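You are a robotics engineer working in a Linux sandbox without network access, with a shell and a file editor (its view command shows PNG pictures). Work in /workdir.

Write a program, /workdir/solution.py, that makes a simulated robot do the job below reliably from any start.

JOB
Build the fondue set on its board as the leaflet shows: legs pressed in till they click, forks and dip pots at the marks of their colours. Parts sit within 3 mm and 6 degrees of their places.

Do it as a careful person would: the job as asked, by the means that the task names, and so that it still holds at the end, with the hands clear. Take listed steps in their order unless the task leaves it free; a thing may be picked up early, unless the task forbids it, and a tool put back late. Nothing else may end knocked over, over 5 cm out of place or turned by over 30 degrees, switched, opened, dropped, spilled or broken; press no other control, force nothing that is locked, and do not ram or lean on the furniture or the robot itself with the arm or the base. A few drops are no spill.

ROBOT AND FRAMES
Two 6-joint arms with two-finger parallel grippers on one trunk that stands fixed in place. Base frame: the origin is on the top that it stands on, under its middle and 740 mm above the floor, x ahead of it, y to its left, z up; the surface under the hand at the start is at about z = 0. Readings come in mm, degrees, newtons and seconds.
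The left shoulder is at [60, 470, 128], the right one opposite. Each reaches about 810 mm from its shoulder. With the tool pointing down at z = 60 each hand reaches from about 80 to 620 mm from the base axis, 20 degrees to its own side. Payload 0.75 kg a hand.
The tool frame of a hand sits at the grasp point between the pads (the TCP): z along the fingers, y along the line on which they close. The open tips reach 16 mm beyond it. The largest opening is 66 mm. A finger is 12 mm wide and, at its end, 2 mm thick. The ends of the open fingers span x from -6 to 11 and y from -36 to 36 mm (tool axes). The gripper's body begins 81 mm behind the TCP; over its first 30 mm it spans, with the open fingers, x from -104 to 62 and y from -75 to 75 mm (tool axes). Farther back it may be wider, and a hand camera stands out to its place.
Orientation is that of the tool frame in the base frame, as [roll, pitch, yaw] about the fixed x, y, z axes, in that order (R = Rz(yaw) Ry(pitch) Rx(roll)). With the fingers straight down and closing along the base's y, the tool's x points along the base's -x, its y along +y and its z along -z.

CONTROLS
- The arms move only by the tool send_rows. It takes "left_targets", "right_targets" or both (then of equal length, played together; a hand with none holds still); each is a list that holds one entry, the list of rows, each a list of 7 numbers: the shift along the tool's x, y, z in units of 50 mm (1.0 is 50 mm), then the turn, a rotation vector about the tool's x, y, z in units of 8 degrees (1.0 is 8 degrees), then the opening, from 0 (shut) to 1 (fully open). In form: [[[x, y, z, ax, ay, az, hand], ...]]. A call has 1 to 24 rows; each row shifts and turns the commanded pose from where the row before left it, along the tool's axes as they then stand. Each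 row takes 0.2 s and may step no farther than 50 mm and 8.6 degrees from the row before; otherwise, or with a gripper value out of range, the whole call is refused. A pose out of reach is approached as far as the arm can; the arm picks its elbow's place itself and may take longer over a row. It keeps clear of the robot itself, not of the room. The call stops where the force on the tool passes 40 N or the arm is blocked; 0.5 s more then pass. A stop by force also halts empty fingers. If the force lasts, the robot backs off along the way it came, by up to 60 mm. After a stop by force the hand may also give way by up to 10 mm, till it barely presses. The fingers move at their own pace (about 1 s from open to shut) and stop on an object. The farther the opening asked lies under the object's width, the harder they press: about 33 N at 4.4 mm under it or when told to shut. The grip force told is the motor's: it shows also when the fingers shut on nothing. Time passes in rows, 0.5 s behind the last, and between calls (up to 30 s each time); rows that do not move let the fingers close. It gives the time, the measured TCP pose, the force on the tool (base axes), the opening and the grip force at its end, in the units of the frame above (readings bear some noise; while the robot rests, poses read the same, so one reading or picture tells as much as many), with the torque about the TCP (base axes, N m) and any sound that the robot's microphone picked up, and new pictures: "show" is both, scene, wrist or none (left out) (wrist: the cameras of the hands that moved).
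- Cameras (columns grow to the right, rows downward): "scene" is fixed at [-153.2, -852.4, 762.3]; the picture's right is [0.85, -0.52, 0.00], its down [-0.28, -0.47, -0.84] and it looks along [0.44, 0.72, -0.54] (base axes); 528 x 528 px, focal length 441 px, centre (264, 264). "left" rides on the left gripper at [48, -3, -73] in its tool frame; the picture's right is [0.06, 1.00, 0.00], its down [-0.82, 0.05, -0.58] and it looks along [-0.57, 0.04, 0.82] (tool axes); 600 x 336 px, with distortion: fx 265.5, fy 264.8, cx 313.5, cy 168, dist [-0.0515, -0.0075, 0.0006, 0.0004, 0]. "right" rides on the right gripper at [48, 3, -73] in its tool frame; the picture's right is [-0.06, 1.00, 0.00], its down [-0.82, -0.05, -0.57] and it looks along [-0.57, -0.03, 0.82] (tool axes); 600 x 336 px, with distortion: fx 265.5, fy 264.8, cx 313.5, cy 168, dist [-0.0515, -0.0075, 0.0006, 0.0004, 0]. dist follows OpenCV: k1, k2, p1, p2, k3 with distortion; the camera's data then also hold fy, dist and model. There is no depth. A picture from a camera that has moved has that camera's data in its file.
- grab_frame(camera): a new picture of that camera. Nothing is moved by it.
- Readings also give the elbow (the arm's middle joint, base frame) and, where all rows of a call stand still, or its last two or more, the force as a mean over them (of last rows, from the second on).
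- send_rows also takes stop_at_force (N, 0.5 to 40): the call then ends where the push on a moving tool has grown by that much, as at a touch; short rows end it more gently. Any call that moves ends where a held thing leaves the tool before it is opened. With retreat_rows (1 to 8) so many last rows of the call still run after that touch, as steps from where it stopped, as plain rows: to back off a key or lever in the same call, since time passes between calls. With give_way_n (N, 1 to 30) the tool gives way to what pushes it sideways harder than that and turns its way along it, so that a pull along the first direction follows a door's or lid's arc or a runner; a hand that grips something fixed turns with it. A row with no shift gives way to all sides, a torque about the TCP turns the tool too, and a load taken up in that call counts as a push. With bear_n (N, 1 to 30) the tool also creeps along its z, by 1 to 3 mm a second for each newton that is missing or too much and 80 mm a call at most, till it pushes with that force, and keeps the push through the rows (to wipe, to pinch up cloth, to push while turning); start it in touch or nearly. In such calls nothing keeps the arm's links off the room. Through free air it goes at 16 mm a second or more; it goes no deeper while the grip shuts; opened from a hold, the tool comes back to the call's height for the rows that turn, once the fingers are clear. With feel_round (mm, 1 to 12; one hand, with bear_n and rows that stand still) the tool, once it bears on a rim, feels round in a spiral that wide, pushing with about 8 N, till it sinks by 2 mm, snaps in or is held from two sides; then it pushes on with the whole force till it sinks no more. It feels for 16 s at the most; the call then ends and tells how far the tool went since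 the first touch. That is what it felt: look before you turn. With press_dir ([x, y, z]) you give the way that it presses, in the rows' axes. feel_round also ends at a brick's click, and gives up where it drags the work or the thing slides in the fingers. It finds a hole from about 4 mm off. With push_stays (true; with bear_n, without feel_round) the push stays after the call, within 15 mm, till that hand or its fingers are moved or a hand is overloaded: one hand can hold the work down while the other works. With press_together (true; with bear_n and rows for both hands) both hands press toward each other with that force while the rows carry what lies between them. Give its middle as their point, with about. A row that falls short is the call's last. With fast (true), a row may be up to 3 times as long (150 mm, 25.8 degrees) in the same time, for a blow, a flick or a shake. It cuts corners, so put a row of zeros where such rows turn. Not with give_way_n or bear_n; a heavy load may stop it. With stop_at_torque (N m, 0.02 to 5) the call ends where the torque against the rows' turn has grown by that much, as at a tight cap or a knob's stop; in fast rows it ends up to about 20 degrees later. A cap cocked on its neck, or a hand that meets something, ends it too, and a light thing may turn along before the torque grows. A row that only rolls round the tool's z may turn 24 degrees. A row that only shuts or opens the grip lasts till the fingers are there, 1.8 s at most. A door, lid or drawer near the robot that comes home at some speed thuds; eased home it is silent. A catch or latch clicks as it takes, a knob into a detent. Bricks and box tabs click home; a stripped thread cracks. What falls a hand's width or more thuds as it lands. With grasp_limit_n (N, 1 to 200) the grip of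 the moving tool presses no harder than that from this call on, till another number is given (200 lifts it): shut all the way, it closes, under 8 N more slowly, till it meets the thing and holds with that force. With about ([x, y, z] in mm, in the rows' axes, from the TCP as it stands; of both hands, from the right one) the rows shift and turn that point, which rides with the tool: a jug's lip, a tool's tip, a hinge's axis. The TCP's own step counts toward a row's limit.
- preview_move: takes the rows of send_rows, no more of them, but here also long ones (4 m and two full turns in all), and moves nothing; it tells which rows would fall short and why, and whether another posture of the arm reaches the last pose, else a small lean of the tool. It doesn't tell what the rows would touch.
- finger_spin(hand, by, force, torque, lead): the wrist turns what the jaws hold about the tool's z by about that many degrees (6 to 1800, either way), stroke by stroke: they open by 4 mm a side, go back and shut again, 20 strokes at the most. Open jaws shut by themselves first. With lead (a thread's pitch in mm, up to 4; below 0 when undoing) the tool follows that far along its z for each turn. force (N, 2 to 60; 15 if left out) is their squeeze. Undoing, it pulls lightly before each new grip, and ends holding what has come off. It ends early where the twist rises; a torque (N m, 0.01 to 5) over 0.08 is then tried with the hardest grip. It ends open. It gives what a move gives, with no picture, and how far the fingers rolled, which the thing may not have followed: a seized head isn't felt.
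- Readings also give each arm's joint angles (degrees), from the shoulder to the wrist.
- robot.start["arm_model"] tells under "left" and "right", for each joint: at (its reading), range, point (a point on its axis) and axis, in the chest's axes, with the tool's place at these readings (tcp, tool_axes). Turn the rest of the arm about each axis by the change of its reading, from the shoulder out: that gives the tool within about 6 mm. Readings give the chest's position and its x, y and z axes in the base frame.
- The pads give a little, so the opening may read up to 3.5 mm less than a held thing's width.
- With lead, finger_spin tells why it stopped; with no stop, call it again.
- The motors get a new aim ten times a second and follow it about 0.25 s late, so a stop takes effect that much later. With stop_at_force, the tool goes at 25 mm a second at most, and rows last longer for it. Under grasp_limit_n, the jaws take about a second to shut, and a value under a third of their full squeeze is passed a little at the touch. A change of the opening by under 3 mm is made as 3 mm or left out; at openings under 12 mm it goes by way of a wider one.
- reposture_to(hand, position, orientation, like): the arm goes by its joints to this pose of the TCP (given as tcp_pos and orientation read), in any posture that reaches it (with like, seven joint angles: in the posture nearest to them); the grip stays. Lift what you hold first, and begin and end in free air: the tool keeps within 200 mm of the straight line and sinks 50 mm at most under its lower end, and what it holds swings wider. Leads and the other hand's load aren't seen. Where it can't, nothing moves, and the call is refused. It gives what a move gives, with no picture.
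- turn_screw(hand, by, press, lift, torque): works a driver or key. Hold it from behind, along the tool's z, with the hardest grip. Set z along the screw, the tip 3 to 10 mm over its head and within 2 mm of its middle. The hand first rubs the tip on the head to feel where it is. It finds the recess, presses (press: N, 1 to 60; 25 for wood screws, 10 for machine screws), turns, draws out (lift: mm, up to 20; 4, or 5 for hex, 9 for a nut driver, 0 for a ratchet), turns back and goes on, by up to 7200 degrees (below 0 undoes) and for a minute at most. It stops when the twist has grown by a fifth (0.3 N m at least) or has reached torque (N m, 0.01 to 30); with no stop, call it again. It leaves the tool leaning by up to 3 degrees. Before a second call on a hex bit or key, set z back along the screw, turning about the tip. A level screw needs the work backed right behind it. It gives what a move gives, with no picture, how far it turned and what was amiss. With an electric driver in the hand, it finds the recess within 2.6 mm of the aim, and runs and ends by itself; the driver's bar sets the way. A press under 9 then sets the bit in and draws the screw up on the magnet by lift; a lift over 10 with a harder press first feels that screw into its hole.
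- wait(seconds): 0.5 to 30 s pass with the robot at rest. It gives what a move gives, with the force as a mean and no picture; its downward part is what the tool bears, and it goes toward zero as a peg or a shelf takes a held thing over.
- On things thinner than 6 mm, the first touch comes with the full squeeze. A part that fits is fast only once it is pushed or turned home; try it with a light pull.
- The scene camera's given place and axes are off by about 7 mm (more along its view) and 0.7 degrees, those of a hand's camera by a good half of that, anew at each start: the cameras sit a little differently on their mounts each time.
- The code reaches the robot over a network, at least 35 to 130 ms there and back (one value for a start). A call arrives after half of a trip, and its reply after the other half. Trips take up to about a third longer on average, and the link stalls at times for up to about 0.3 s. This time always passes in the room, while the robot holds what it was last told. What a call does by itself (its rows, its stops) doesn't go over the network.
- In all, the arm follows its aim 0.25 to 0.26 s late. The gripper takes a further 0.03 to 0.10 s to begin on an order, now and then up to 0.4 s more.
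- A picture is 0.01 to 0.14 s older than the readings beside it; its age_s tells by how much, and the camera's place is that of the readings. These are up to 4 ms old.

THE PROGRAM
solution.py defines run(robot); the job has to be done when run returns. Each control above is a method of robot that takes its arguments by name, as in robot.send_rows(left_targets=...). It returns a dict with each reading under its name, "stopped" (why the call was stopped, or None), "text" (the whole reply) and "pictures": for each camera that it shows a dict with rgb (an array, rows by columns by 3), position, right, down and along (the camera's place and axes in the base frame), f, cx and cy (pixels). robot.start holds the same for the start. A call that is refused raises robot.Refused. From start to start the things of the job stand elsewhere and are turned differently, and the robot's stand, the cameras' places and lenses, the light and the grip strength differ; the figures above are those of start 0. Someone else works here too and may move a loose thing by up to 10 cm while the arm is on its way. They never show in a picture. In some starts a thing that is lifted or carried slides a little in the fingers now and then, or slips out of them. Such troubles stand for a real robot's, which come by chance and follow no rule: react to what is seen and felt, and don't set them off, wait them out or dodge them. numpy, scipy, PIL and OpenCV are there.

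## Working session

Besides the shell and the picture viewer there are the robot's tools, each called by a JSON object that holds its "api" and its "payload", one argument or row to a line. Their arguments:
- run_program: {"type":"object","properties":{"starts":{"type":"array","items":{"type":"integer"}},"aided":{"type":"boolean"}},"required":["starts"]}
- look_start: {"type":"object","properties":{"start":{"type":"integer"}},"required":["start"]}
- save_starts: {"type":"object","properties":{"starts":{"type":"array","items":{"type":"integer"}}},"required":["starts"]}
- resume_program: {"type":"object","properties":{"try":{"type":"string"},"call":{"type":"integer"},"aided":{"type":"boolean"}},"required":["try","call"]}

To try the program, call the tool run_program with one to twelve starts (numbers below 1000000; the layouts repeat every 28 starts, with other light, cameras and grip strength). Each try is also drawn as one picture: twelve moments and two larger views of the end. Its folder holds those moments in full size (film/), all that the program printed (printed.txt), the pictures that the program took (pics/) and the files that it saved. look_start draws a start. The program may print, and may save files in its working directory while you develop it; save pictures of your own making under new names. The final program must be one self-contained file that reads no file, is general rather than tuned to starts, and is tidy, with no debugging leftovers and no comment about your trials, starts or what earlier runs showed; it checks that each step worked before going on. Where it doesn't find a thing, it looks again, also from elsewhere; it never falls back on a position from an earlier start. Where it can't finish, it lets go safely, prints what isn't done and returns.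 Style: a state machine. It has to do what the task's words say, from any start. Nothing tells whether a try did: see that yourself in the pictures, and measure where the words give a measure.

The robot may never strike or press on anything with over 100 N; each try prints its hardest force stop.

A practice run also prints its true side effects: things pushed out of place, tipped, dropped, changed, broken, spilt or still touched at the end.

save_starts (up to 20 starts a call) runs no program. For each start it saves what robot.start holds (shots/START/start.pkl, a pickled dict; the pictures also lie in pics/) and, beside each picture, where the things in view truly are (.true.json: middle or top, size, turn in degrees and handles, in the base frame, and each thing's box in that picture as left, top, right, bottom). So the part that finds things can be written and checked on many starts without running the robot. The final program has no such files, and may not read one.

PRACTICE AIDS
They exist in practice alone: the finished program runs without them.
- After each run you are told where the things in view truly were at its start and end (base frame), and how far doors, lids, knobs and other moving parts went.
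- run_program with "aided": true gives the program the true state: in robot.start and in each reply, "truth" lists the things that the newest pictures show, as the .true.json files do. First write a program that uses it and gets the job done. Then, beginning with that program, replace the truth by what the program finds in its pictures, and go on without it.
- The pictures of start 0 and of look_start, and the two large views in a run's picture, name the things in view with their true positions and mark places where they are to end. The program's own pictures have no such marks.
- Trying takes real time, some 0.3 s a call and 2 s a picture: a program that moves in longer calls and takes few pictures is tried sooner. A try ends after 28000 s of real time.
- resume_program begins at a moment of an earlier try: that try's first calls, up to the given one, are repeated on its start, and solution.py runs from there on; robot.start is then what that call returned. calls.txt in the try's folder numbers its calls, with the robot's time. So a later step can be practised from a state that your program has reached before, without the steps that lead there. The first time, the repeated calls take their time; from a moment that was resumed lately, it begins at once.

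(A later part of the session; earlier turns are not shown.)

```bash
cd /workdir && cat src/70_job.py
```

```text
# ---------------------------------------------------------------- the job

SURVEY_ROUNDS = [[(75, 250, 0), (40, 300, 0), (5, 300, 0), (-30, 260, 0)],
                 [(-25, 380, 10), (5, 400, 0), (35, 400, -30), (65, 380, 25)],
                 [(80, 180, 10), (30, 180, 0), (-30, 180, -30), (-10, 400, 70)]]
FIRST_LOOKS = [(25, 260, 55), (50, 330, 25), (15, 300, 85), (0, 260, 80), (60, 380, 10)]
UNKNOWN_ROOM = [box(-400, 400, -900, 900, 0, 180), box(130, 400, -900, 900, 0, 300)]
MOST_FAILURES, MOST_MOVES, MOST_STOPS, MOST_INSPECTIONS = 7, 12, 20, 3
# How a part may lie in the fingers, in level axes that face as the tool does.
GRIPPED = spread(0.3, 0.6, 0.7, 0.8, 0.2, 2)
UNMOVED = spread(0.05, 0.1, 0.05, 0.1, 0.05, 0.3)
SLID = spread(0.6, 0.3, 1.2, 0.8, 0.3, 3)
SWUNG = spread(0.3, 0.3, 1.2, 2.5, 2.5, 3)
SIGHTED = spread(1, 1, 1, 0.5, 2, 0.1)
SLIDES = (0, 1.5, 3, 5, 7.5, 10.5, 14, -1.5, -3, -7)    # mm downwards
SWINGS = (0, -3, 3, -7, 7)                              # degrees
# Where a part is tried after it has jammed on the rim: forwards and sideways, in steps of three times its play.
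FEELERS = [(0, 0), (0, 0), (1, 0), (-1, 0), (0, 1), (0, -1), (2, 0), (-2, 0),
           (1.5, 1), (-1.5, -1), (1.5, -1), (-1.5, 1)]


class State(Enum):
    CALIBRATE = auto()
    SURVEY = auto()
    CHOOSE = auto()
    SEARCH = auto()
    PLAN = auto()
    APPROACH = auto()
    GRASP = auto()
    LIFT = auto()
    CARRY = auto()
    ALIGN = auto()
    LOWER = auto()
    SIGHT = auto()
    PRESS = auto()
    RELEASE = auto()
    VERIFY = auto()
    INSPECT = auto()
    RECOVER = auto()
    FINISH = auto()


class Job:
    """The state machine. Each state is the method of its name and returns the next state."""

    def __init__(self, robot):
        self.robot = robot
        self.arms = [Arm(robot, "left"), Arm(robot, "right")]
        self.scene = Scene()
        self.views = []
        self.part = self.transfer = None
        self.held = None    # the part's frame in the tool's, while it is gripped
        self.stops = self.inspections = 0

    def run(self, state=State.CALIBRATE):
        while state is not None:
            trace("state", None, state=state, job=self)  #D
            try:
                state = getattr(self, state.name.lower())()
            except (Halted, self.robot.Refused) as reason:
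                print(f"Stopped in {state.name}: {reason}")
                trace("halt", None, reason=str(reason))  #D
                state = None if state is State.FINISH else State.RECOVER

    # ------------------------------------------------------------ helpers

    @property
    def arm(self):
        return self.transfer.arm

    @property
    def load(self):
        """Points on the held part, in the tool's frame."""
        return apply(self.held, np.vstack([solid.surface() for solid in self.part.kind.solids]))

    def other(self, arm):
        return self.arms[arm is self.arms[0]]

    def nearest(self, frame):
        """The arm nearest to a frame, with the other one out of its way."""
        arm = min(self.arms, key=lambda arm: norm((arm.base - frame)[:2, 3]))
        self.park(self.other(arm))
        return arm

    def look(self, arm):
        view = arm.look()
        arm.correct(view, self.scene.solids())
        return view

    def views_from(self, arm, stations):
        """Takes a picture at each of these joint angles that the arm gets to."""
        for q in stations:
            with suppress(OutOfReach):
                self.travel(arm, q)
                arm.grip(FULL_GAP)
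                yield self.look(arm)

    def travel(self, arm, goal):
        loaded = self.held is not None and arm is self.arm
        solids = self.scene.obstacles(self.part if loaded else None) + self.other(arm).solids
        corners = plan_path(arm, goal, max(arm.gap, arm.opening), solids, self.load if loaded else None)
        if corners is None:
            raise OutOfReach("no free way")
        arm.sweep(corners)

    def park(self, arm):
        home = overlook(arm, -10, 230)
        if abs(arm.q - home).max() > 0.2:
            self.travel(arm, home)

    def observe(self):
        """Looks at the part where it should stand, and fits it in all pictures since the arm came."""
        part, view = self.part, self.look(self.arm)
        prior = ASKEW if part.kind is LEG_PIN or tilt_of(part.frame) > 0.01 else NEARBY
        alone = self.scene.fit(part, [view], part.frame, prior)
        self.views.append(view)
        guess = shifted(part.frame, (alone.frame - part.frame)[:3, 3] * (1, 1, 0))
        return alone.good and self.scene.fit(part, self.views, guess, prior, windows=(6, 4, 2.5, 2))

    def observe_held(self, just_gripped=False, touching=False):
        """Looks at the part between the fingers, and notes how it lies there. A fork, whose long stem is
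        out of sight, is taken to swing only where it touches something."""
        arm, part = self.arm, self.part
        if not self.holding():
            raise Halted(f"the {part.name} isn't in the fingers")
        view = arm.look()
        part.frame = arm.tool @ self.held
        arm.correct(view, self.scene.solids())
        axes, pinch = np.kron(np.eye(2), level(arm.tool)[:3, :3]), apply(arm.tool, part.kind.pads)
        expected, hinge = arm.tool @ self.held, arm.tool[:3, 0 if part.kind.pinch[0] else 1]
        off_mark = part.kind.off_mark and norm((expected - part.seat)[:2, 3]) > 100
        edges = part.kind.off_mark if off_mark else part.kind.edges
        sights = [(view, self.scene.mask(view, expected, part.kind, part), edges)]
        windows = (8, 6, 4, 2.5, 2) if just_gripped and off_mark else (4, 2.5, 2)

        def fitted(prior, down=0, swing=0):
            guess = shifted(swung(expected, pinch, rad(swing) * hinge), -down * EZ)
            return fit_outline(sights, guess, axes @ prior @ axes.T, pinch, windows, floor_under(guess))

        def merit(fit):
            change = twist_between(pose(pinch), fit.frame @ inverse(expected) @ pose(pinch))
            return fit.score - 0.4 * (norm(change[:3]) + deg(norm(change[3:])))
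        fit = fitted(GRIPPED if just_gripped else UNMOVED)
        hangs_free = part.kind.stem and not (touching or self.transfer.entered)
        changes = product([SLID], SLIDES, [0]) if hangs_free else product([SWUNG], SLIDES, SWINGS)
        slid = fit if just_gripped else max((fitted(*change) for change in changes), key=merit)
        trace("held", arm, change=twist_between(self.held, inverse(arm.tool) @ fit.frame) * np.r_[1, 1, 1, 57.3, 57.3, 57.3], slid=twist_between(self.held, inverse(arm.tool) @ slid.frame) * np.r_[1, 1, 1, 57.3, 57.3, 57.3], scores=np.array([fit.score, slid.score, fit.share, slid.share]), took=merit(slid) > 1.1 * fit.score + 2.5, at=fit.frame[:3, 3], view=view)  #D
        if merit(slid) > 1.1 * fit.score + 2.5:
            fit = slid
        trace("fit", None, part=part.name, views=[view], masks=[sights[0][1]], guess=expected, fit=fit)  #D
        if fit.matched > 7 and fit.share > 0.35:
            self.held = inverse(arm.tool) @ fit.frame
        part.frame = arm.tool @ self.held

    def look_from_afar(self, frame):
        """Fits the part from farther up, where the fingers hide less of it, such as the pot's handle."""
        arm, part = self.arm, self.part
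        for side in rad([0, 180, 90, 270]):
            target = apply(level(frame), polar(side, 70 if part.kind is POT else 10) + part.kind.pinch[1] * EZ)
            candidates = viewpoints(arm, target, 260 if part.kind is POT else 200, self.scene.obstacles(), (0, -12, 12))
            stations = most_varied(candidates, 1 if part.kind is POT else 1 + round(deg(side) / 90))
            for view in self.views_from(arm, stations[-1:]):
                fit = self.scene.resting(part, [view], frame)
                if fit.good and part.kind is not POT:
                    return fit
                seen, turned = handle_search([view], fit.frame) if fit.good else (False, None)
                if seen:
                    return self.scene.resting(part, [view], turned)
        return None

    def holding(self):
        width = self.part.kind.width
        return self.held is not None and max(width - 5, width / 2) < self.arm.gap < width + 4

    def failed(self, reason):
        self.part.failures += 1
        print(f"Trouble with the {self.part.name}: {reason}.")
        trace("failed", None, part=self.part.name, reason=reason)  #D

    @property
    def target(self):
        """The held part's goal or, after a jam, the next place beside it. The ring is tried turned."""
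        forwards, sideways = 3 * self.part.kind.play * np.array(FEELERS[self.transfer.jams])
        goal, axes = self.transfer.goal, level(self.arm.tool)[:3, :3]
        if self.part.kind is RING:
            return nudged(goal, np.r_[axes @ (0, sideways, 0), rad(forwards) * EZ])
        return shifted(goal, axes @ (forwards, sideways, 0))

    def tool_for(self, height):
        """The tool's pose that has the held part so high above its target."""
        return shifted(self.target, height * EZ) @ inverse(self.held)

    def put_back(self):
        self.transfer = replace(self.transfer, goal=self.transfer.origin, final=False)
        return State.LIFT

    def let_go(self):
        arm, part = self.arm, self.part
        if self.held is not None:
            part.frame, self.held = arm.tool @ self.held, None
        part.clicked = part.kind in (LEG, LEG_PIN) and (part.clicked or self.transfer.final and arm.clicked)
        arm.grip(part.kind.opening)
        if arm.tool[2, 3] < 230:
            arm.straight(backed_off(arm.tool))

    def set_down(self):
        """Lowers the held part onto whatever lies under it."""
        arm = self.arm
        path = arm.line(arm.tool, shifted(arm.tool, -arm.tool[2, 3] * EZ), 3)
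        room = room_around(arm, path, arm.gap, self.scene.obstacles(self.part), self.load).min(1)
        arm.follow(path[:np.argmax(room < 1) + 1], free=False)

    # ------------------------------------------------------------ states

    def calibrate(self):
        for arm in sorted(self.arms, key=lambda arm: -abs(arm.q[0])):
            arm.retake_aim()
            arm.sweep([overlook(arm, -10, 230)])
        for arm in self.arms:
            arm.send([np.zeros(6)])
            calibration = Calibration(arm)
            for station in FIRST_LOOKS:
                arm.sweep([overlook(arm, *station)])
                if calibration.add() and len(calibration.sightings) > 1:
                    break
            if not calibration.sightings:
                print(f"The {arm.side} arm's camera didn't find the board.")
                return State.FINISH
            around = carried(ROBOT, arm.base @ inverse(arm.shoulder)) + BOARD + UNKNOWN_ROOM
            target = np.array([0, 90, 70] if arm.side == "left" else [0, -90, 20])
            candidates = [q for distance in (280, 340, 400)
                          for q in viewpoints(arm, target, distance, around, (0, 12, -12, 25))]
            for q in sorted(most_varied(candidates, 6), key=lambda q: q[5]):
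                arm.sweep(plan_path(arm, q, FULL_GAP, around) or [arm.q])
                calibration.add()
            self.views += calibration.finish()
            arm.sweep(plan_path(arm, overlook(arm, -10, 230), FULL_GAP, around) or [arm.q])
        left, right = (arm.base[:2, 3] for arm in self.arms)
        heading = np.arctan2(right[0] - left[0], left[1] - right[1])
        self.scene.surroundings = carried(ROBOT, upright(*(left + right) / 2, 0, heading) @ upright(-60, 0))
        return State.SURVEY

    def survey(self):
        """Looks over the table, from more and more places, till all is found."""
        for arm in self.arms:
            self.park(arm)
            arm.grip(FULL_GAP)
        for stations in SURVEY_ROUNDS:
            for arm in self.arms:
                for station in stations:
                    arm.sweep([overlook(arm, *station)])
                    self.views.append(arm.look())
                arm.sweep([overlook(arm, -10, 230)])
            if self.scene.find_all(self.views):
                break
        self.views = []
        return State.CHOOSE

    def choose(self):
        self.part = next((part for part in self.scene.parts if not part.placed), None)
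        return State.INSPECT if self.part is None else State.PLAN

    def search(self):
        """Looks for the part round where it was last, from several sides."""
        part, views = self.part, []
        last, part.frame = part.frame, None
        if last is None:
            return State.PLAN
        arm = self.nearest(last)
        candidates = viewpoints(arm, (*last[:2, 3], 40 + part.kind.hangs), 330, self.scene.obstacles())
        for view in self.views_from(arm, most_varied(candidates, 4)):
            views.append(view)
            self.scene.find_near(part, views, last)
            if part.frame is not None and (len(views) > 1 or not part.handled):
                break
        if part.frame is not None or part.clicked:
            part.settle(part.frame)
        return State.CHOOSE

    def plan(self):
        part = self.part
        part.moves += 1
        if part.failures > MOST_FAILURES or part.moves > MOST_MOVES:
            return State.FINISH
        if part.frame is None:
            part.failures += 3
            self.views = []
            return State.SURVEY
        transfer = plan_transfer(self.arms, part, self.scene.obstacles(part))
        if transfer is None:
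            print(f"No way to handle the {part.name}.")
            return State.FINISH
        self.transfer = transfer
        return State.APPROACH

    def approach(self):
        arm, part = self.arm, self.part
        arm.heard = []
        self.park(self.other(arm))
        arm.retake_aim()
        if part.kind is POT:
            fit = self.look_from_afar(part.frame)
            if not fit:
                return State.SEARCH
            part.frame = fit.frame if part.handled else level(fit.frame, part.frame[2, 3])
            self.transfer = plan_transfer(self.arms, part, self.scene.obstacles(part)) or self.transfer
            if self.arm is not arm:
                return State.PLAN
        arm.grip(part.kind.opening)
        self.travel(arm, arm.joints_for(backed_off(part.frame @ self.transfer.grasp)))
        self.views = []
        return State.GRASP

    def grasp(self):
        """Closes in on the part in two steps, looking before each, and grips it."""
        arm, part, kind = self.arm, self.part, self.part.kind
        for distance in (34, 9 * (kind is LEG_PIN)):
            fit = self.observe()
            if not fit:
                self.failed("not where it was")
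                return State.SEARCH
            moved = (fit.frame - part.frame)[:3, 3] * (1, 1, 0)
            part.frame = shifted(part.frame, moved)
            if norm(moved) > 8:
                return State.PLAN if part.handled else State.SEARCH
            tool = backed_off(fit.frame @ self.transfer.grasp, distance)
            arm.straight(tool)
        for _ in range(3):
            miss = apply(inverse(tool) @ arm.tool, kind.pads) - kind.pads
            trace("graspmiss", arm, miss=miss)  #D
            if (abs(miss) < (1.5, 1, 2)).all():
                break
            arm.run_up(tool, -14 * tool[:3, 2])
        part.handled = True
        if kind is LEG_PIN:
            arm.straight(fit.frame @ self.transfer.grasp, 4, free=False)
            return State.PRESS
        close = self.scene.fit(part, [self.look(arm)], fit.frame, CLOSE_BY, apply(arm.tool, kind.pads), (6, 4, 2.5, 2))
        self.transfer.origin = close.frame if close.good else fit.frame
        trace("gripping", arm, miss=apply(inverse(tool) @ arm.tool, kind.pads) - kind.pads, close=(close.frame - fit.frame)[:3, 3] @ arm.tool[:3, :3], good=close.good)  #D
        self.held = inverse(arm.tool) @ self.transfer.origin
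        self.held[1, 3] -= apply(self.held @ self.transfer.grasp, kind.pads)[1]
        arm.grip(0)
        self.observe_held(just_gripped=True)
        return State.LIFT

    def lift(self):
        """Raises the part clear of the place that it is at."""
        part, transfer = self.part, self.transfer
        transfer.entered = transfer.jams = 0
        place = min(transfer.origin, transfer.goal, part.seat, key=lambda frame: norm((frame - part.frame)[:2, 3]))
        height = max(place[2, 3] + part.kind.sink + HOVER, part.frame[2, 3])
        self.arm.straight(level(part.frame, height) @ inverse(self.held))
        self.observe_held()
        return State.CARRY

    def carry(self):
        self.travel(self.arm, self.arm.joints_for(self.tool_for(self.part.kind.sink + HOVER)))
        self.observe_held()
        return State.ALIGN

    def align(self):
        """Lines up what enters the goal next, just above it."""
        kind, transfer = self.part.kind, self.transfer
        entry = kind.entries[transfer.entered]
        for attempt in range(7):
            self.arm.run_up(self.tool_for(entry + 8), (HOVER - 8) * EZ)
            self.observe_held()
            miss = apply(self.part.frame - self.target, (kind.sink - entry) * EZ)
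            trace("aligned", self.arm, miss=miss)  #D
            if norm(miss[:2]) < kind.play * (1 + 0.2 * attempt):
                break
        return State.LOWER

    def lower(self):
        part, transfer = self.part, self.transfer
        entry = part.kind.entries[transfer.entered]
        last = entry == part.kind.entries[-1]
        height = 0 if last else entry - 12
        self.arm.straight(self.tool_for(height), 4, free=False)
        self.observe_held(touching=True)
        miss = apply(part.frame - transfer.goal, (part.kind.sink - entry) * EZ)
        trace("lowered", self.arm, miss=miss)  #D
        if miss[2] < height + 3.3:
            transfer.entered, transfer.jams = transfer.entered + 1, 0
            return State.RELEASE if last else State.ALIGN
        transfer.jams += 1
        trace("jam", None, part=part.name, jams=transfer.jams)  #D
        outside = part.kind.hangs and not transfer.entered
        if transfer.jams < (len(FEELERS) if outside else 6):
            return State.SIGHT if outside and part.kind.stem else State.ALIGN
        self.failed("it doesn't go down")
        if transfer.entered or transfer.goal is transfer.origin and not part.kind.hangs:
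            return State.RELEASE
        return State.FINISH if part.failures > MOST_FAILURES else self.put_back()

    def sight(self):
        """Lets the other arm's camera see from the side how far a jammed fork has swung in the fingers."""
        arm, helper, part = self.arm, self.other(self.arm), self.part
        arm.straight(self.tool_for(part.kind.sink + HOVER))
        self.observe_held()
        pinch, hinge = apply(arm.tool, part.kind.pads), arm.tool[:3, 1]
        middle = (pinch + part.frame[:3, 3]) / 2

        def sideways(q):
            ray = middle - (helper.tool_at(q) @ helper.mount)[:3, 3]
            return abs(ray @ hinge) / norm(ray)
        stations = viewpoints(helper, middle, 250, self.scene.obstacles() + arm.solids, (30, 45, 15))
        trace("stations", helper, n=len(stations), side=np.round(sorted(map(sideways, stations))[::-1][:5], 2))  #D
        for view in self.views_from(helper, sorted(stations, key=sideways)[-1:]):
            hand = [apply(arm.tool, hull) for hull in (*finger_points(arm.gap), GRIPPER_BODY)]
            sights = [(view, view.cover(hand), [*part.kind.edges, *part.kind.stem])]
            axes = np.kron(np.eye(2), level(arm.tool)[:3, :3])
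            fits = [fit_outline(sights, swung(part.frame, pinch, rad(swing) * hinge), axes @ SIGHTED @ axes.T, pinch,
                                (4, 2.5, 2)) for swing in np.arange(-24, 25, 1.5)]
            fit = max(fits, key=lambda fit: fit.score)
            was, now = part.frame[:3, 3] - pinch, fit.frame[:3, 3] - pinch
            angle = np.arctan2(np.cross(was, now) @ hinge, was @ now)
            trace("fit", None, part=part.name, views=[view], masks=[sights[0][1]], guess=part.frame, fit=fit)  #D
            trace("sighted", helper, view=view, fit=fit, angle=deg(angle), scores=np.round([f.score for f in fits]).astype(int))  #D
            if fit.good:
                self.held = inverse(arm.tool) @ swung(part.frame, pinch, angle * hinge)
        return State.ALIGN

    def press(self):
        """Presses a leg home, provided that the fingers have shut on its pin."""
        self.arm.grip(0)
        if self.arm.gap > self.part.kind.width / 2:
            self.arm.press_down()
        return State.RELEASE

    def release(self):
        self.let_go()
        return State.VERIFY

    def verify(self):
        part, kind, transfer = self.part, self.part.kind, self.transfer
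        fit = self.scene.resting(part, [self.look(self.arm)], transfer.goal)
        if kind is POT or not fit.good:
            fit = self.look_from_afar(fit.frame if fit.good else transfer.goal)
        if not fit and not part.clicked:
            self.failed("not seen at its place")
            return State.SEARCH
        trace("verify", None, part=part.name, miss=np.r_[apply(fit.frame - transfer.goal, kind.pinch[1] * EZ), deg(twist_between(transfer.goal, fit.frame)[3:])] if fit else np.zeros(6), heard=self.arm.heard)  #D
        part.settle(fit.frame if fit else part.seat)
        if transfer.final and not part.placed and part.kind is kind:
            self.failed("not seated")
        return State.CHOOSE

    def inspect(self):
        """Looks at the finished set. What seems to have left its seat is looked for and done again."""
        self.inspections += 1
        for word in ("fork", "lid", "dip pot") if self.inspections <= MOST_INSPECTIONS else ():
            group = [part for part in self.scene.parts if part.name.endswith(word)]
            middle = np.mean([apply(part.seat, part.kind.pinch[1] * EZ) for part in group], 0)
            arm = self.nearest(pose(middle))
            for view in self.views_from(arm, viewpoints(arm, middle, 240, self.scene.obstacles())[:1]):
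                for part in group:
                    fit = self.scene.resting(part, [view], part.seat)
                    trace("inspect", None, part=part.name, fit=fit, miss=apply(fit.frame - part.seat, part.kind.pinch[1] * EZ))  #D
                    if fit.shown > 25 and not (fit.share > 0.35 and part.sits_at(fit.frame, 4)):
                        self.part, part.placed = part, False
                        return State.SEARCH
        return State.FINISH

    def recover(self):
        """After a stop: goes on if the part is still held, and else backs off and looks for it."""
        self.stops += 1
        if self.stops > MOST_STOPS:
            return State.FINISH
        if self.part is None or self.transfer is None:
            return State.CHOOSE if self.scene.surroundings else State.CALIBRATE
        self.failed("stopped")
        if self.holding():
            self.observe_held()
            return State.LIFT if self.part.failures % 3 else self.put_back()
        self.let_go()
        return State.SEARCH

    def finish(self):
        for part in self.scene.parts:
            if not part.placed:
                print(f"Not done: the {part.name} isn't in its place.")
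        if self.part is not None and not self.part.placed and self.held is None and self.part.failures < 99:  #D
            i = self.scene.parts.index(self.part); self.part.failures = 99  #D
            for p in self.scene.parts[i:max(i + 1, 8)]: p.placed = True  #D
            self.inspections = 9; return State.CHOOSE  #D
        if self.held is not None:
            with suppress(Halted):
                self.set_down()
            self.let_go()
        for arm in self.arms:
            with suppress(Halted):
                self.park(arm)


def run(robot):
    Job(robot).run()
```

```bash
cd /workdir && cat src/30_models.py
```

```text
# ---------------------------------------------------------------- solids

@dataclass(eq=False)
class Solid:
    """A box or, if `round`, a cylinder along its z, given by its middle and half sizes."""
    half: np.ndarray
    round: bool
    frame: np.ndarray

    def distance(self, points):
        """From points given as three rows of coordinates; zero inside."""
        x, y, z = abs(self.frame[:3, :3].T @ (np.reshape(points, (3, -1)) - self.frame[:3, 3:]))
        x, y = (np.sqrt(x * x + y * y), 0) if self.round else (x, y)
        return np.sqrt(sum(np.maximum(value - half, 0) ** 2 for value, half in zip((x, y, z), self.half)))

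    def surface(self, step=12):
        counts = np.ceil(2 * self.half / step).astype(int) + 1
        if self.round:
            points = np.vstack([circles(z, self.half[0], count=3 * counts[0] + 3)
                                for z in np.linspace(-1, 1, counts[2]) * self.half[2]])
            return apply(self.frame, points)
        grid = np.array(list(product(*[np.linspace(-1, 1, count) for count in counts])))
        return apply(self.frame, grid[abs(grid).max(1) == 1] * self.half)

    @property
    def extent(self):
        return abs(self.frame[:3, :3]) @ self.half

    @property
    def top(self):
        return self.frame[2, 3] + self.extent[2]


def box(x0, x1, y0, y1, z0, z1):
    low, high = np.array([x0, y0, z0], float), np.array([x1, y1, z1], float)
    return Solid((high - low) / 2, False, pose((high + low) / 2))


def post(radius, z0, z1, x=0.0, y=0.0):
    return Solid(np.array([radius, radius, (z1 - z0) / 2]), True, pose((x, y, (z0 + z1) / 2)))


def clearance(clouds, solids):
    """The least distance, up to 30 mm, from each cloud of points to the solids or the table."""
    clouds = np.ascontiguousarray(clouds.transpose(2, 0, 1))
    low, high = clouds.min(2).T, clouds.max(2).T
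    least = np.minimum(low[:, 2], 30)
    for solid in solids:
        middle, extent = solid.frame[:3, 3], solid.extent
        near = np.maximum(middle - extent - high, low - middle - extent).max(1) < least
        if near.any():
            least[near] = np.minimum(least[near], solid.distance(clouds[:, near]).reshape(near.sum(), -1).min(1))
    return least


# ---------------------------------------------------------------- the gripper, in the tool's frame

FULL_GAP = 66.0
PAD_X = 2.0
GRIPPER_BODY = np.vstack([solid.surface(step) for solid, step in (
    (box(-25, 25, -75, 75, -106, -79), 14), (box(-105, -39, -28, 28, -140, -96), 16),
    (box(36, 62, -12, 12, -92, -66), 14), (box(-32, 26, -34, 34, -235, -125), 30))])


def finger_points(gap):
    """Points on the two fingers, from sections given as z, least x, greatest x and thickness."""
    sections = np.array([(18, -5, 9, 2.5), (-38, -15, 21, 21), (-45, -17, 26, 29), (-81, -24, 26, 42)])
    depths = np.r_[np.linspace(18, -38, 8), -45, -57, -69]
    least, most, thick = (np.interp(-depths, -sections[:, 0], sections[:, k]) for k in (1, 2, 3))
    return [np.array([(x, side * (gap / 2 + y), z) for z, a, b, c in zip(depths, least, most, thick)
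                      for x in (a, (a + b) / 2, b) for y in (0, c)]) for side in (-1, 1)]


def finger_hulls(gap):
    """What the camera sees of the fingers, as convex pieces."""
    tip = [(x, y, 17.5) for x in (-4, 7.5) for y in (0.6, 1.5)] + [(-17, 2.5, -58), (20.5, 20, -39), (-10, 20, -39)]
    root = [(-17, 2.5, -58), (21, 8, -41), (21.5, 31, -41), (19, 35, -44), (5, 42, -64)]
    return [(np.array(hull) + gap / 2 * EY) * (1, side, 1) for hull in (tip, root) for side in (-1, 1)]


def finger_edges(gap):
    lines = [((-3.9, 1.2, 15), (-13.5, 1.2, -38), -EY), ((8.6, 0.9, 14), (18, 15.7, -25), EY + EZ),
             ((6.5, 0.3, 16.6), (-1.7, 1.1, 18.8), EZ - EY)]
    return [border((start + gap / 2 * EY) * mirror, (end + gap / 2 * EY) * mirror, out * mirror, "dark")
            for start, end, out in lines for mirror in ((1, -1, 1), (1, 1, 1))]


# ---------------------------------------------------------------- the fixtures

BOARD_TOP, RECESS_FLOOR, BRIDGE_TOP = 22.0, 11.0, 130.0
FORK_MARKS = {"purple": (50, 135), "white": (0, 135), "blue": (-50, 135),
              "green": (50, 175), "yellow": (0, 175), "red": (-50, 175)}
DIP_MARKS = {"blue": (68, -155), "yellow": (0, -155), "green": (-68, -155)}
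SOCKETS = polar(rad([0, 240, 120]), 66)[:, :2]

BOARD = [box(-105, 105, -186, 200, 0, BOARD_TOP), box(-90, 90, 115, 195, 118, BRIDGE_TOP),
         post(5, BOARD_TOP, 118, 78, 155), post(5, BOARD_TOP, 118, -78, 155)]
BOARD_EDGES = [
    rim(31, 22.2, "dark"), border((105, -180, 22), (105, 190, 22), EX), border((-105, -180, 22), (-105, 190, 22), -EX),
    *(edge for at in SOCKETS for edge in carried([rim(4.15, 22.5, "dark"), rim(8.9, 22.7)], upright(*at))),
    *(edge for colour, at in DIP_MARKS.items()
      for edge in carried([rim(31, 22.5, colour), rim(25.3, 22.5, colour, hollow=True)], upright(*at)))]
BRIDGE_EDGES = [
    *(border((x, 118, 130.3), (x, 192, 130.3), np.sign(x) * EX) for x in (-90, 90)),
    *(border((-85, y, 130.3), (85, y, 130.3), np.sign(y - 155) * EY) for y in (115, 195)),
    *(edge for colour, at in FORK_MARKS.items()
      for edge in carried([rim(14.9, 130.9, colour), rim(4.75, 130.9, "dark")], upright(*at)))]
BRIDGE_SIGNS = [Sign(circles(131, 10, count=6) + (*FORK_MARKS[colour], 0), colour)
                for colour in ("purple", "green", "blue", "red", "yellow", "white")]
DIP_MARK_SIGNS = [Sign(circles(22.5, 28, count=14) + (*at, 0), colour) for colour, at in DIP_MARKS.items()]

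RACK = [box(-100, 100, -62, 65, 0, 20), box(-90, 90, -20, 60, 116, 128),
        box(-90, -76, -16, 56, 20, 116), box(76, 90, -16, 56, 20, 116)]
RACK_FORKS = {"purple": (0, 40), "green": (50, 0), "red": (0, 0), "blue": (-50, 40), "yellow": (50, 40),
              "white": (-50, 0)}
RACK_LEGS = [(60, -44), (0, -44), (-60, -44)]

RING_STAND_TOP = 18.0
RING_STAND = [box(-81, 81, 22, 34, 0, 18), box(-81, 81, -34, -22, 0, 18), box(-11, 11, -22, 22, 0, 12)]

LEAFLET = [box(0, 190, -215, 215, 0, 5), *carried([box(0, 40, -215, 215, 0, 320)], pose(axes=turn(rad(14) * EY)))]
LEAFLET_SIGNS = [Sign(np.linspace((2, -200, 6), (2, 200, 6), 12), "cream"),
                 Sign(np.linspace((-12, -200, 0), (-12, 200, 0), 12), "cream", False),
                 Sign(np.array([(x, y, 0) for x in (0, 10) for y in (-225, 225)]), "cream", False)]

# In the robot's base frame: the arms' feet, the scene camera's stand and the limits of the working space.
ROBOT = [*(post(radius, 0, top, 60, y) for y in (-470, 470) for radius, top in ((108, 15), (76, 85), (60, 160))),
         post(60, 0, 120, -22), post(35, 0, 500, -22), box(-260, -30, -70, 70, 0, 700),
         box(800, 900, -900, 900, 0, 900),
         box(-200, 900, 870, 900, 0, 900), box(-200, 900, -900, -870, 0, 900)]


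# ---------------------------------------------------------------- the parts

@dataclass(eq=False)
class Kind:
    """What a part looks like and how it is handled. Its frame stands upright under its middle."""
    edges: list
    solids: list
    signs: list
    pinch: tuple        # radius and height of the point between the pads
    depth: float        # how far that point lies beyond the TCP
    width: float        # what the fingers close on
    opening: float      # the gap with which they come and go
    leans: tuple        # degrees, the best first
    sink: float         # how deep it enters its seat
    turns: int = 24     # its symmetry
    play: float = 0.5   # how well it is lined up before it is lowered
    shows_from: float = 8   # the height at which its edges begin
    hangs: float = 0    # how deep it hangs in a hole of the bridge, if it can't stand by itself
    shoulder: float = 0     # how high above its foot it grows wider, if that goes into the seat too
    off_mark: list = None   # surer edges for use away from the mark of its own colour
    stem: tuple = ()        # more edges, which show when it is seen from the side in the air

    @property
    def pads(self):
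        """The point between the pads, in the tool's frame."""
        return np.array([PAD_X, 0, self.depth])

    @property
    def entries(self):
        """The heights above the seat at which it has to be lined up."""
        return [self.sink] + [self.sink - self.shoulder] * bool(self.shoulder)


HANDLE = pose((0, 0, 32.5), turn(rad(82) * EY))

BURNER = Kind([rim(19.95, 35.1, "dark", 1), rim(19.9, 34.1, "dark", -1), rim(29.6, 35.1), rim(29.7, 1.5, side=-1)],
              [post(30, 0, 35)],
              [Sign(circles(35, 25), "cream"), Sign(circles(33, 6, 13, count=6), "black"),
               Sign(circles(35, 38), "cream", False), Sign(circles(35, 40), "black", False)],
              (0, 24), 8, 60, 66, (5, 15, 25, -5, -15), 11)
SNUFFER = Kind([rim(26.78, 9, "brass", 1), rim(26.76, 7.6, "brass", -1), rim(7.25, 23.1, "dark", 1),
                flanks(6.5, 14, 7.4, 22, "dark")], [post(27, 0, 10), post(8, 10, 24)],
               [Sign(circles(9, 20), "brass"), Sign(circles(22, 2, count=3), "black"),
                Sign(circles(9, 34), "brass", False)],
               (0, 19), 9.5, 14.4, 34, (5, 15, 25, -5), 8)
LEG = Kind([flanks(6.3, 21, 6.3, 72, "dark"), rim(7.6, 11, "dark", -1), rim(7.8, 81, "dark", 1),
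            rim(7.8, 81, "bright", -1), flanks(2.9, 84, 1.6, 87)],
           [post(8, 11, 81), post(3.5, 0, 87)], [Sign(np.linspace(18 * EZ, 76 * EZ, 8), "black")],
           (0, 62), 6, 12.6, 32, (10, 20, 0, 30, 36), 11, shows_from=11, hangs=11)
# A leg slides through the fingers before it clicks, so it is pressed on its collar, astride its pin.
LEG_PIN = replace(LEG, pinch=(0, 83), depth=14, width=5.6, opening=9, leans=(10, 20, 30), sink=0, hangs=0)
RING = Kind([rim(76.8, 6, "dark", 1), rim(76.8, 0.3, "dark", -1), rim(45.4, 6, "dark", -1, True),
             rim(45.2, 1, "dark", 1, True),
             *(edge for at in SOCKETS for edge in carried([rim(3.4, 6)], upright(*at)))], [post(77, 0, 6)],
            [Sign(circles(6, 54, 70), "black"), Sign(circles(6, 87, count=14), "black", False),
             Sign(circles(6, 12, 30, count=6), "black", False)],
            (61, 3), 10, 31.5, 44, (0, 10, 20), 6, 3)
LYING_RING = replace(RING, depth=16.5)      # off its rest, only the fingers' tips get beside it
POT = Kind([rim(59.7, 62.6, "red", hollow=True), rim(64.25, 63.1, side=1), rim(63.25, 15.8, side=-1),
            *carried([flanks(8.1, 80, 9.6, 116, "red")], HANDLE)],
           [post(65, 0, 63), *carried([post(11, 62, 124)], HANDLE)],
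           [Sign(circles(62, 62.3, count=16), "red"), Sign(circles(62, 25, 50), "cream"),
            Sign(circles(62, 90), "red", False)],
           (61.5, 45), 2, 5, 28, (0, 10, 20), 8, 1)
POT_MIDDLE = (29, 0, 32)    # of its body and handle together
HANDLE_SIGNS = [Sign(apply(HANDLE, np.linspace(85 * EZ, 118 * EZ, 6)), "red"),
                *(Sign(apply(HANDLE, [(0, y, z) for y in (-24, 24) for z in (100, 110, 120)]), tone, False)
                  for tone in ("red", "cream"))]
LID = Kind([rim(64.5, 11.4, side=1), rim(64.5, 8, side=-1), rim(11.3, 39.3, side=1)],
           [post(65, 0, 14), post(35, 14, 22), post(13, 22, 40)],
           [Sign(circles(14, 30, 56), "red"), Sign(circles(10, 76, count=14), "red", False)],
           (0, 35), 8, 24, 46, (5, 15, 25, 35), 8)


def dip_kind(colour):
    return Kind([rim(22.45, 37.5, colour, hollow=True), rim(25.85, 37.1, side=1), flanks(24.2, 8, 25.5, 33),
                 rim(24.1, 2.75, side=-1)], [post(26, 0, 38)],
                [Sign(circles(37, 24.3, count=14), colour), Sign(circles(37, 7, 16, count=6), "cream"),
                 Sign(circles(37, 45), colour, False)],
                (0, 28), 5, 51, 66, (5, 15, 25, -5, -15), 11)


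def fork_kind(colour):
    contrast = None if colour == "white" else colour
    handle = [flanks(6.95, 106, 6.9, 135), flanks(6.9, 135, 6.3, 153, contrast), rim(5, 159.8, contrast, 1)]
    return Kind([*handle, rim(6.2, 102, side=-1)], [post(7, 102, 160), post(2, 0, 102)],
                [Sign(np.linspace(108 * EZ, 156 * EZ, 8), colour)],
                (0, 128), 6, 13.8, 28, (5, 13, -3, 21, 30, 40), 102,
                play=0.8, shows_from=102, hangs=101, shoulder=86, off_mark=[*handle, rim(6.2, 102, contrast, -1)],
                stem=(flanks(1.7, 30, 1.7, 82), flanks(4.2, 90, 4.2, 100)))


@dataclass(eq=False)
class Part:
    name: str
    kind: Kind
    seat: np.ndarray
    stored: np.ndarray = None   # its place in the rack
    frame: np.ndarray = None
    handled: bool = False
    placed: bool = False
    clicked: bool = False
    moves: int = 0
    failures: int = 0

    @property
    def in_rack(self):
        return self.stored is not None and not self.handled

    @property
    def solids(self):
        return [] if self.frame is None else carried(self.kind.solids, self.frame)

    def sits_at(self, frame, tolerance):
        """Whether the part, found at this frame, is in its seat."""
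        miss = apply(frame - self.seat, self.kind.pinch[1] * EZ)
        if self.kind is POT and (abs(yaw_of(frame)) > rad(4)
                                 or norm(apply(frame - self.seat, POT_MIDDLE)[:2]) > tolerance + 0.2):
            return False
        return norm(miss[:2]) < tolerance and abs(miss[2]) < 3.5 and tilt_of(frame) < rad(4)

    def settle(self, frame):
        """Notes where the part has come to rest. A leg in its socket is done only once it has clicked."""
        is_leg = self.kind in (LEG, LEG_PIN)
        self.placed = self.clicked or self.sits_at(frame, 4 if is_leg else min(2.1 + 0.3 * self.failures, 2.8))
        self.frame = self.seat if self.placed else frame
        if is_leg:
            self.kind, self.placed = LEG_PIN if self.placed else LEG, self.clicked


def parts_in_order():
    return [Part("burner", BURNER, upright(0, 0, RECESS_FLOOR)),
            Part("snuffer", SNUFFER, upright(0, 0, RECESS_FLOOR + 27.5)),
            *(Part(f"leg {k + 1}", LEG, upright(*SOCKETS[k], 12.5), upright(*RACK_LEGS[k], 9))
              for k in range(3)),
            Part("trivet ring", RING, upright(0, 0, 93.5)),
            Part("pot", POT, upright(0, 0, 92.3)),
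            Part("lid", LID, upright(0, 0, 148.3)),
            *(Part(f"{colour} dip pot", dip_kind(colour), upright(*at, RECESS_FLOOR))
              for colour, at in DIP_MARKS.items()),
            *(Part(f"{colour} fork", fork_kind(colour), upright(*at, BRIDGE_TOP - 101),
                   upright(*RACK_FORKS[colour], 26))
              for colour, at in FORK_MARKS.items())]
```

```bash
cd /workdir && cat src/50_plan.py; cat tmp/x_slide.py; cat tmp/pa.sh; cat tmp/osc.py
```

```text
# ---------------------------------------------------------------- planning

HEADINGS = rad(np.arange(0, 360, 15))
STANDOFF, HOVER = 55.0, 22.0
WANTED_ROOM = np.array([6.0, 14.0, 30.0, 12.0])     # round the tips, the fingers, the body and links, the load

# Ways out of a path's end: so far back along the fingers, up, towards the shoulder, and leaning by so many degrees.
RANDOM = np.random.default_rng(0)
PLAIN_LIFTS = [(back, rise, pull, 0) for rise, pull in ((30, 0), (70, 0), (120, 0), (120, 70), (180, 40), (180, 120))
               for back in (0, 40)]
LIFTS = np.vstack([PLAIN_LIFTS, RANDOM.uniform((0, 0, -80, -8), (70, 260, 200, 30), (70, 4))])
LIFT_PAIRS = [*((k, k) for k in range(len(PLAIN_LIFTS))), *product(range(len(PLAIN_LIFTS)), repeat=2),
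              *RANDOM.integers(len(LIFTS), size=(3000, 2))]


def room_around(arm, angles, gap, solids, load=None):
    """For each set of joint angles, the room that the tips, the fingers, the body and the load have."""
    tools = np.array([arm.tool_at(q) for q in angles])
    fingers = np.vstack(finger_points(gap))
    groups = [fingers[fingers[:, 2] > 5], fingers[fingers[:, 2] <= 5], GRIPPER_BODY] + [load] * (load is not None)
    groups = [points @ tools[:, :3, :3].transpose(0, 2, 1) + tools[:, None, :3, 3] for points in groups]
    elbows = apply(arm.base, [turn(q[0] * EZ) @ turn(q[1] * EY) @ UPPER_ARM for q in angles])
    wrists = tools[:, :3, 3] - HAND * tools[:, :3, 2]
    links = [np.linspace(elbows, wrists, 12, axis=1), np.linspace(elbows, (elbows + arm.base[:3, 3]) / 2, 6, axis=1)]
    groups[2] = np.concatenate([groups[2], *(link - 32 * EZ for link in links)], 1)
    room = np.column_stack([clearance(points, solids) for points in groups])
    room[:, 1] = np.minimum(room[:, 1], [room_at_foot(q) for q in angles])
    return room


def room_at_foot(q):
    """How much nearer the hand may come to its arm's foot before the robot holds it back."""
    x, y, z = apply(forward(q)[0], [(3, -39, -43), (3, 0, -43), (3, 39, -43), (-98, 0, -25)]).T
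    return (norm([x, y, np.maximum(z + 68, 0)], axis=0) - (140, 140, 140, 76)).min()


def reaches(q):
    return within_limits(q) and q[2] > rad(26) and wrist_radius(q) > 70


def pose_costs(arm, tools, gap, solids):
    """How awkward and how tight each tool pose is; infinite where it can't be taken."""
    angles = np.array([arm.joints_for(tool) for tool in tools])
    costs, good = np.full(len(tools), np.inf), np.array([reaches(q) for q in angles])
    if good.any():
        room = room_around(arm, angles[good], gap, solids) / WANTED_ROOM[:3]
        q = deg(angles[good])
        awkward = ((np.maximum(abs(q[:, 0]) - 105, 0) / 12) ** 2 + (np.maximum(50 - q[:, 2], 0) / 13) ** 2
                   + (q[:, 3] / 70) ** 2 + (q[:, 5] / 170) ** 4)
        costs[good] = np.where(room.min(1) > 0.2, awkward + 6 * (np.maximum(1 - room, 0) ** 2).sum(1), np.inf)
    return costs


def grasp_pose(kind, angle, hand, lean):
    """The tool's pose in a part's frame: at an angle round the part, facing either way along its rim."""
    axes = tool_axes(angle + hand * np.pi / 2, rad(lean))
    return pose(polar(angle, kind.pinch[0]) + kind.pinch[1] * EZ - axes @ kind.pads, axes)


def grasp_styles(kind):
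    return list(product((1, -1) if kind.pinch[0] else (1,), kind.leans))


def backed_off(tool, distance=STANDOFF):
    return tool @ pose(-distance * EZ)


def handling_costs(arm, kind, grips, frames, solids):
    """The cost of coming to, holding and raising a part, for pairs of its frames and tool poses in them."""
    tools = [frame @ grip for frame, grip in zip(frames, grips)]
    costs = pose_costs(arm, tools, kind.opening, solids)
    for change in (backed_off, lambda tool: shifted(tool, (kind.sink + HOVER) * EZ)):
        good = np.flatnonzero(np.isfinite(costs))
        if len(good):
            costs[good] += 0.4 * pose_costs(arm, [change(tools[k]) for k in good], kind.opening, solids)
    if kind.hangs:
        sight_lines = [np.linspace(apply(frame, (kind.shows_from + 3) * EZ), (tool @ arm.mount)[:3, 3], 21)[4:16]
                       for frame, tool in zip(frames, tools)]
        costs += 2 * np.maximum(1 - clearance(np.array(sight_lines), solids) / 8, 0)
    return costs


def grasp_costs(arm, kind, frame, solids):
    """Costs by style and angle for a part at this frame. A handle keeps the fingers away."""
    grips = [grasp_pose(kind, angle, *style) for style in grasp_styles(kind) for angle in HEADINGS]
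    return handling_costs(arm, kind, grips, [frame] * len(grips), solids).reshape(-1, len(HEADINGS))


def style_costs(kind):
    costs = np.array([[0.4 * kind.leans.index(lean)] * len(HEADINGS) for _, lean in grasp_styles(kind)])
    if kind is POT:
        costs[:, abs(wrap(HEADINGS)) < rad(35)] = np.inf
    return costs


def best_transfer(kind, picks, places, turns):
    """The least cost, style, angle and turn (in steps of HEADINGS) to take a part and set it down."""
    table = np.array([style_costs(kind) + picks + np.roll(places, -steps, 1) for steps in turns])
    which, style, angle = np.unravel_index(table.argmin(), table.shape)
    return table.min(), style, angle, turns[which]


@dataclass
class Transfer:
    arm: Arm
    grasp: np.ndarray       # the tool's pose in the part's frame
    origin: np.ndarray
    goal: np.ndarray
    final: bool
    entered: int = 0        # how many of the part's entries are in the goal
    jams: int = 0


def resting_places(part, solids):
    """Where one arm can leave a part for the other: in the bridge's holes if it can't stand by itself."""
    if part.kind.hangs:
        return [upright(*at, BRIDGE_TOP - part.kind.hangs) for at in FORK_MARKS.values()
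                if all(solid.distance((*at, BRIDGE_TOP + 20)) > 10 for solid in solids)]
    spots = [(x, y, 0) for x in range(-240, 200, 40) for y in range(-440, 441, 40)]
    spots += [(x, y, BOARD_TOP) for x in (-34, 34) for y in (-125, -155) if part.kind in (POT, LID)]
    spots += [(x, 155, BRIDGE_TOP) for x in (-50, 0, 50) if part.kind in (BURNER, SNUFFER)]
    return [upright(*spot) for spot in spots if stands_free(part.kind.solids[:1], upright(*spot), solids)]


def stands_free(shape, frame, solids):
    points = apply(frame, np.vstack([solid.surface() for solid in shape]))
    others = [solid for solid in solids if solid.top > frame[2, 3] + 1]
    return all(solid.distance(np.vstack([points, frame[:3, 3]]).T).min() > 16 for solid in others)


def plan_transfer(arms, part, solids):
    """The next move of a part: to its seat, or else to a place from which the other arm gets it there."""
    kind, count = part.kind, len(HEADINGS)
    seat_turns = range(0, count, count // kind.turns)
    variety = RANDOM.uniform(0, part.failures, style_costs(kind).shape)
    picks = {arm: grasp_costs(arm, kind, part.frame, solids) + variety for arm in arms}
    seats = {arm: grasp_costs(arm, kind, part.seat, solids) for arm in arms}
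    options = [(best_transfer(kind, picks[arm], seats[arm], seat_turns), arm, part.seat, True) for arm in arms]
    if min(option[0][0] for option in options) > 10:
        for giver, taker in (arms, arms[::-1]):
            if np.isinf(picks[giver].min() + seats[taker].min()):
                continue
            rests = sorted(resting_places(part, solids),
                           key=lambda rest: max(norm(rest[:2, 3] - arm.base[:2, 3]) for arm in arms))
            for rest in rests[:10]:
                given, taken = (grasp_costs(arm, kind, rest, solids) for arm in (giver, taker))
                for steps in range(count if kind.turns < count else 1):
                    first = best_transfer(kind, picks[giver], given, [steps] if kind.turns < count else range(count))
                    second = best_transfer(kind, np.roll(taken, -steps, 1), seats[taker], seat_turns)
                    turned = rest @ upright(0, 0, 0, HEADINGS[steps])
                    if np.isfinite(first[0] + second[0]) and (
                            kind is not POT or stands_free(kind.solids, turned, solids)):
                        options.append(((first[0] + second[0] + 6, *first[1:]), giver, rest, False))
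    (cost, style, angle, steps), arm, goal, final = min(options, key=lambda option: option[0][0])
    trace("plan", arm, part=part.name, cost=cost, style=grasp_styles(kind)[style], angle=15 * angle, steps=steps, goal=goal[:3, 3], final=final)  #D
    if np.isinf(cost):
        return plan_transfer(arms, replace(part, kind=LYING_RING), solids) if kind is RING else None
    grasp = grasp_pose(kind, HEADINGS[angle], *grasp_styles(kind)[style])
    return Transfer(arm, grasp, part.frame, goal @ upright(0, 0, 0, HEADINGS[steps]), final)


def plan_path(arm, goal, gap, solids, load=None):
    """Corners of a path in joint angles with room on all sides; less is asked near its ends."""
    ends = np.array([arm.q, goal])
    end_room = room_around(arm, ends, gap, solids, load)
    end_places = np.array([arm.tool_at(q)[:3, 3] for q in ends])

    def raised(q, back, rise, pull=0, lean=0):
        tool = backed_off(arm.tool_at(q), back)
        outward = polar(q[0] + yaw_of(arm.base))
        moved = nudged(tool, np.r_[rise * EZ - pull * outward, rad(lean) * np.cross(outward, EZ)])
        angles = arm.joints_for(moved)
        angles[5] = q[5] + wrap(angles[5] - q[5])
        return np.clip(angles, JOINT_LOW + rad([0, 0, 5, 0, 0, 0]), JOINT_HIGH)

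    def shortfall(corners):
        dense = np.vstack([np.linspace(a, b, int(np.abs((b - a) * (500, 500, 400, 250, 250, 120)).max() / 14) + 2)
                           for a, b in zip(corners, corners[1:])])
        away = norm(np.array([arm.tool_at(q)[:3, 3] for q in dense])[:, None] - end_places, axis=-1)
        wanted = np.minimum((np.minimum(end_room, 14) - 2 + 0.15 * away[:, :, None]).min(1), 24)
        room = room_around(arm, dense, gap, solids, load)
        return (wanted - room).max() if (room > np.minimum(end_room.min(0) - 2, 3)).all() else np.inf

    @lru_cache(None)
    def way_out(end, which):
        back, rise = LIFTS[which, :2]
        corners = [ends[end], raised(ends[end], back, np.clip(25 - back, 0, rise)), raised(ends[end], *LIFTS[which])]
        return shortfall(corners), corners

    least, best, effort = shortfall(ends), [goal], 0
    for first, last in LIFT_PAIRS:
        if least <= 1 or effort > 150:
            break
        (short_out, out), (short_in, into) = way_out(0, first), way_out(1, last)
        if max(short_out, short_in) < least - 1:
            effort += 1
            short = max(short_out, short_in, shortfall([out[-1], into[-1]]))
            if short < least - 1:
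                least, best = short, out[1:] + into[::-1]
    trace("path", arm, short=least, effort=effort, rise=max(arm.tool_at(q)[2, 3] for q in best))  #D
    return best if np.isfinite(least) else None


def viewpoints(arm, target, distance, solids, leans=(0, 15, 30)):
    """Joint angles from which the camera has the target between its fingers' tips, the best first."""
    sight = arm.mount[:3, 3] + distance * np.array([-np.sin(rad(21)), 0, np.cos(rad(21))])
    styles = list(product(HEADINGS, leans))
    tools = [pose(target - axes @ sight, axes) for axes in (tool_axes(heading, rad(lean)) for heading, lean in styles)]
    costs = pose_costs(arm, tools, FULL_GAP + 30, solids) + [abs(lean) / 30 for _, lean in styles]
    return [arm.joints_for(tools[k]) for k in np.argsort(costs) if costs[k] < 5]


def most_varied(candidates, count):
    """The first candidate, and those that differ most from all chosen before."""
    chosen = candidates[:1]
    while len(chosen) < min(count, len(candidates)):
        chosen.append(max(candidates, key=lambda q: min(norm((q - other) * (2, 1, 1, 2, 2, 1)) for other in chosen)))
    return chosen


def overlook(arm, bearing, radius, heading=0, height=300, lean=0):
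    """Joint angles high above the table. Bearing and heading count in degrees towards the other arm."""
    inward = -1 if arm.side == "left" else 1
    place = polar(rad(inward * bearing), radius) + (height - arm.shoulder[2, 3]) * EZ
    return backward(pose(place, tool_axes(rad(inward * (bearing + heading)), rad(lean)))) - arm.offsets
_plain, _choose, _N = Job.grasp, Job.choose, dict(todo=[6, 6, 5, 7, 6], armed=True)
def _grasp(job):
    if not _N['armed']: return _plain(job)
    d = _N['todo'][0]; old = job.transfer.grasp
    job.transfer.grasp = pose(d * EZ) @ old
    state = _plain(job); job.transfer.grasp = old
    if state is State.LIFT:
        _N['armed'] = False; _N['todo'].pop(0); job.held = pose(-d * EZ) @ job.held
    return state
def _next(job):
    if job.part.placed:
        if not _N['todo']: return None
        job.part.placed, job.part.failures, job.part.moves, _N['armed'] = False, 0, 0, True
    return _choose(job)
Job.grasp, Job.choose = _grasp, _next
(timeout 560 python3 tmp/plan_all.py $(seq 0 2 27) > tmp/pa0.txt 2>&1 &  timeout 560 python3 tmp/plan_all.py $(seq 1 2 27) > tmp/pa1.txt 2>&1; wait); cat tmp/pa0.txt tmp/pa1.txt | sort -n | python3 -c "
import sys,re
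for l in sys.stdin:
    h,*r=l.strip().split(' s ',1)
    if not r: print(l);continue
    b=[x for x in r[0].split(' | ') if re.search(r'$1',x)]
    if b: print(h.split()[0],*b,sep=' | ')"
import sys;sys.path.insert(0,'/workdir/dev')
from lib import *
S=[]
for r in sorted(glob.glob('runs/037_*')+glob.glob('runs/027_*')+glob.glob('runs/031_*')+glob.glob('runs/024_*')+glob.glob('runs/04[14]_*')):
    L=rl(r+'/log.pkl');cur=None
    for e in L:
        if e['name']=='state':
            cur=[] if e['state']=='ALIGN' else None
            if cur is not None: S.append(cur)
        if cur is not None and e['name']=='follow': f=e
        if cur is not None and e['name']=='aligned': cur.append(np.r_[deg(f['at']-f['q']),e['miss'][:2],f['way'],f['moved']])
pickle.dump(S,open('tmp/osc.pkl','wb'))
print(len(S),np.bincount([len(s) for s in S]))
for k in range(6):
    A=np.array([s[k] for s in S if len(s)>k+1]);B=np.array([s[k+1] for s in S if len(s)>k+1])
    print(k,len(A),'rms miss',np.sqrt((A[:,6:8]**2).sum(1).mean()).round(2),'->',np.sqrt((B[:,6:8]**2).sum(1).mean()).round(2),'slope by joint',(A[:,:6]*B[:,:6]).sum(0)/(A[:,:6]**2).sum(0),'rms',np.sqrt((B[:,:6]**2).mean(0)))
```

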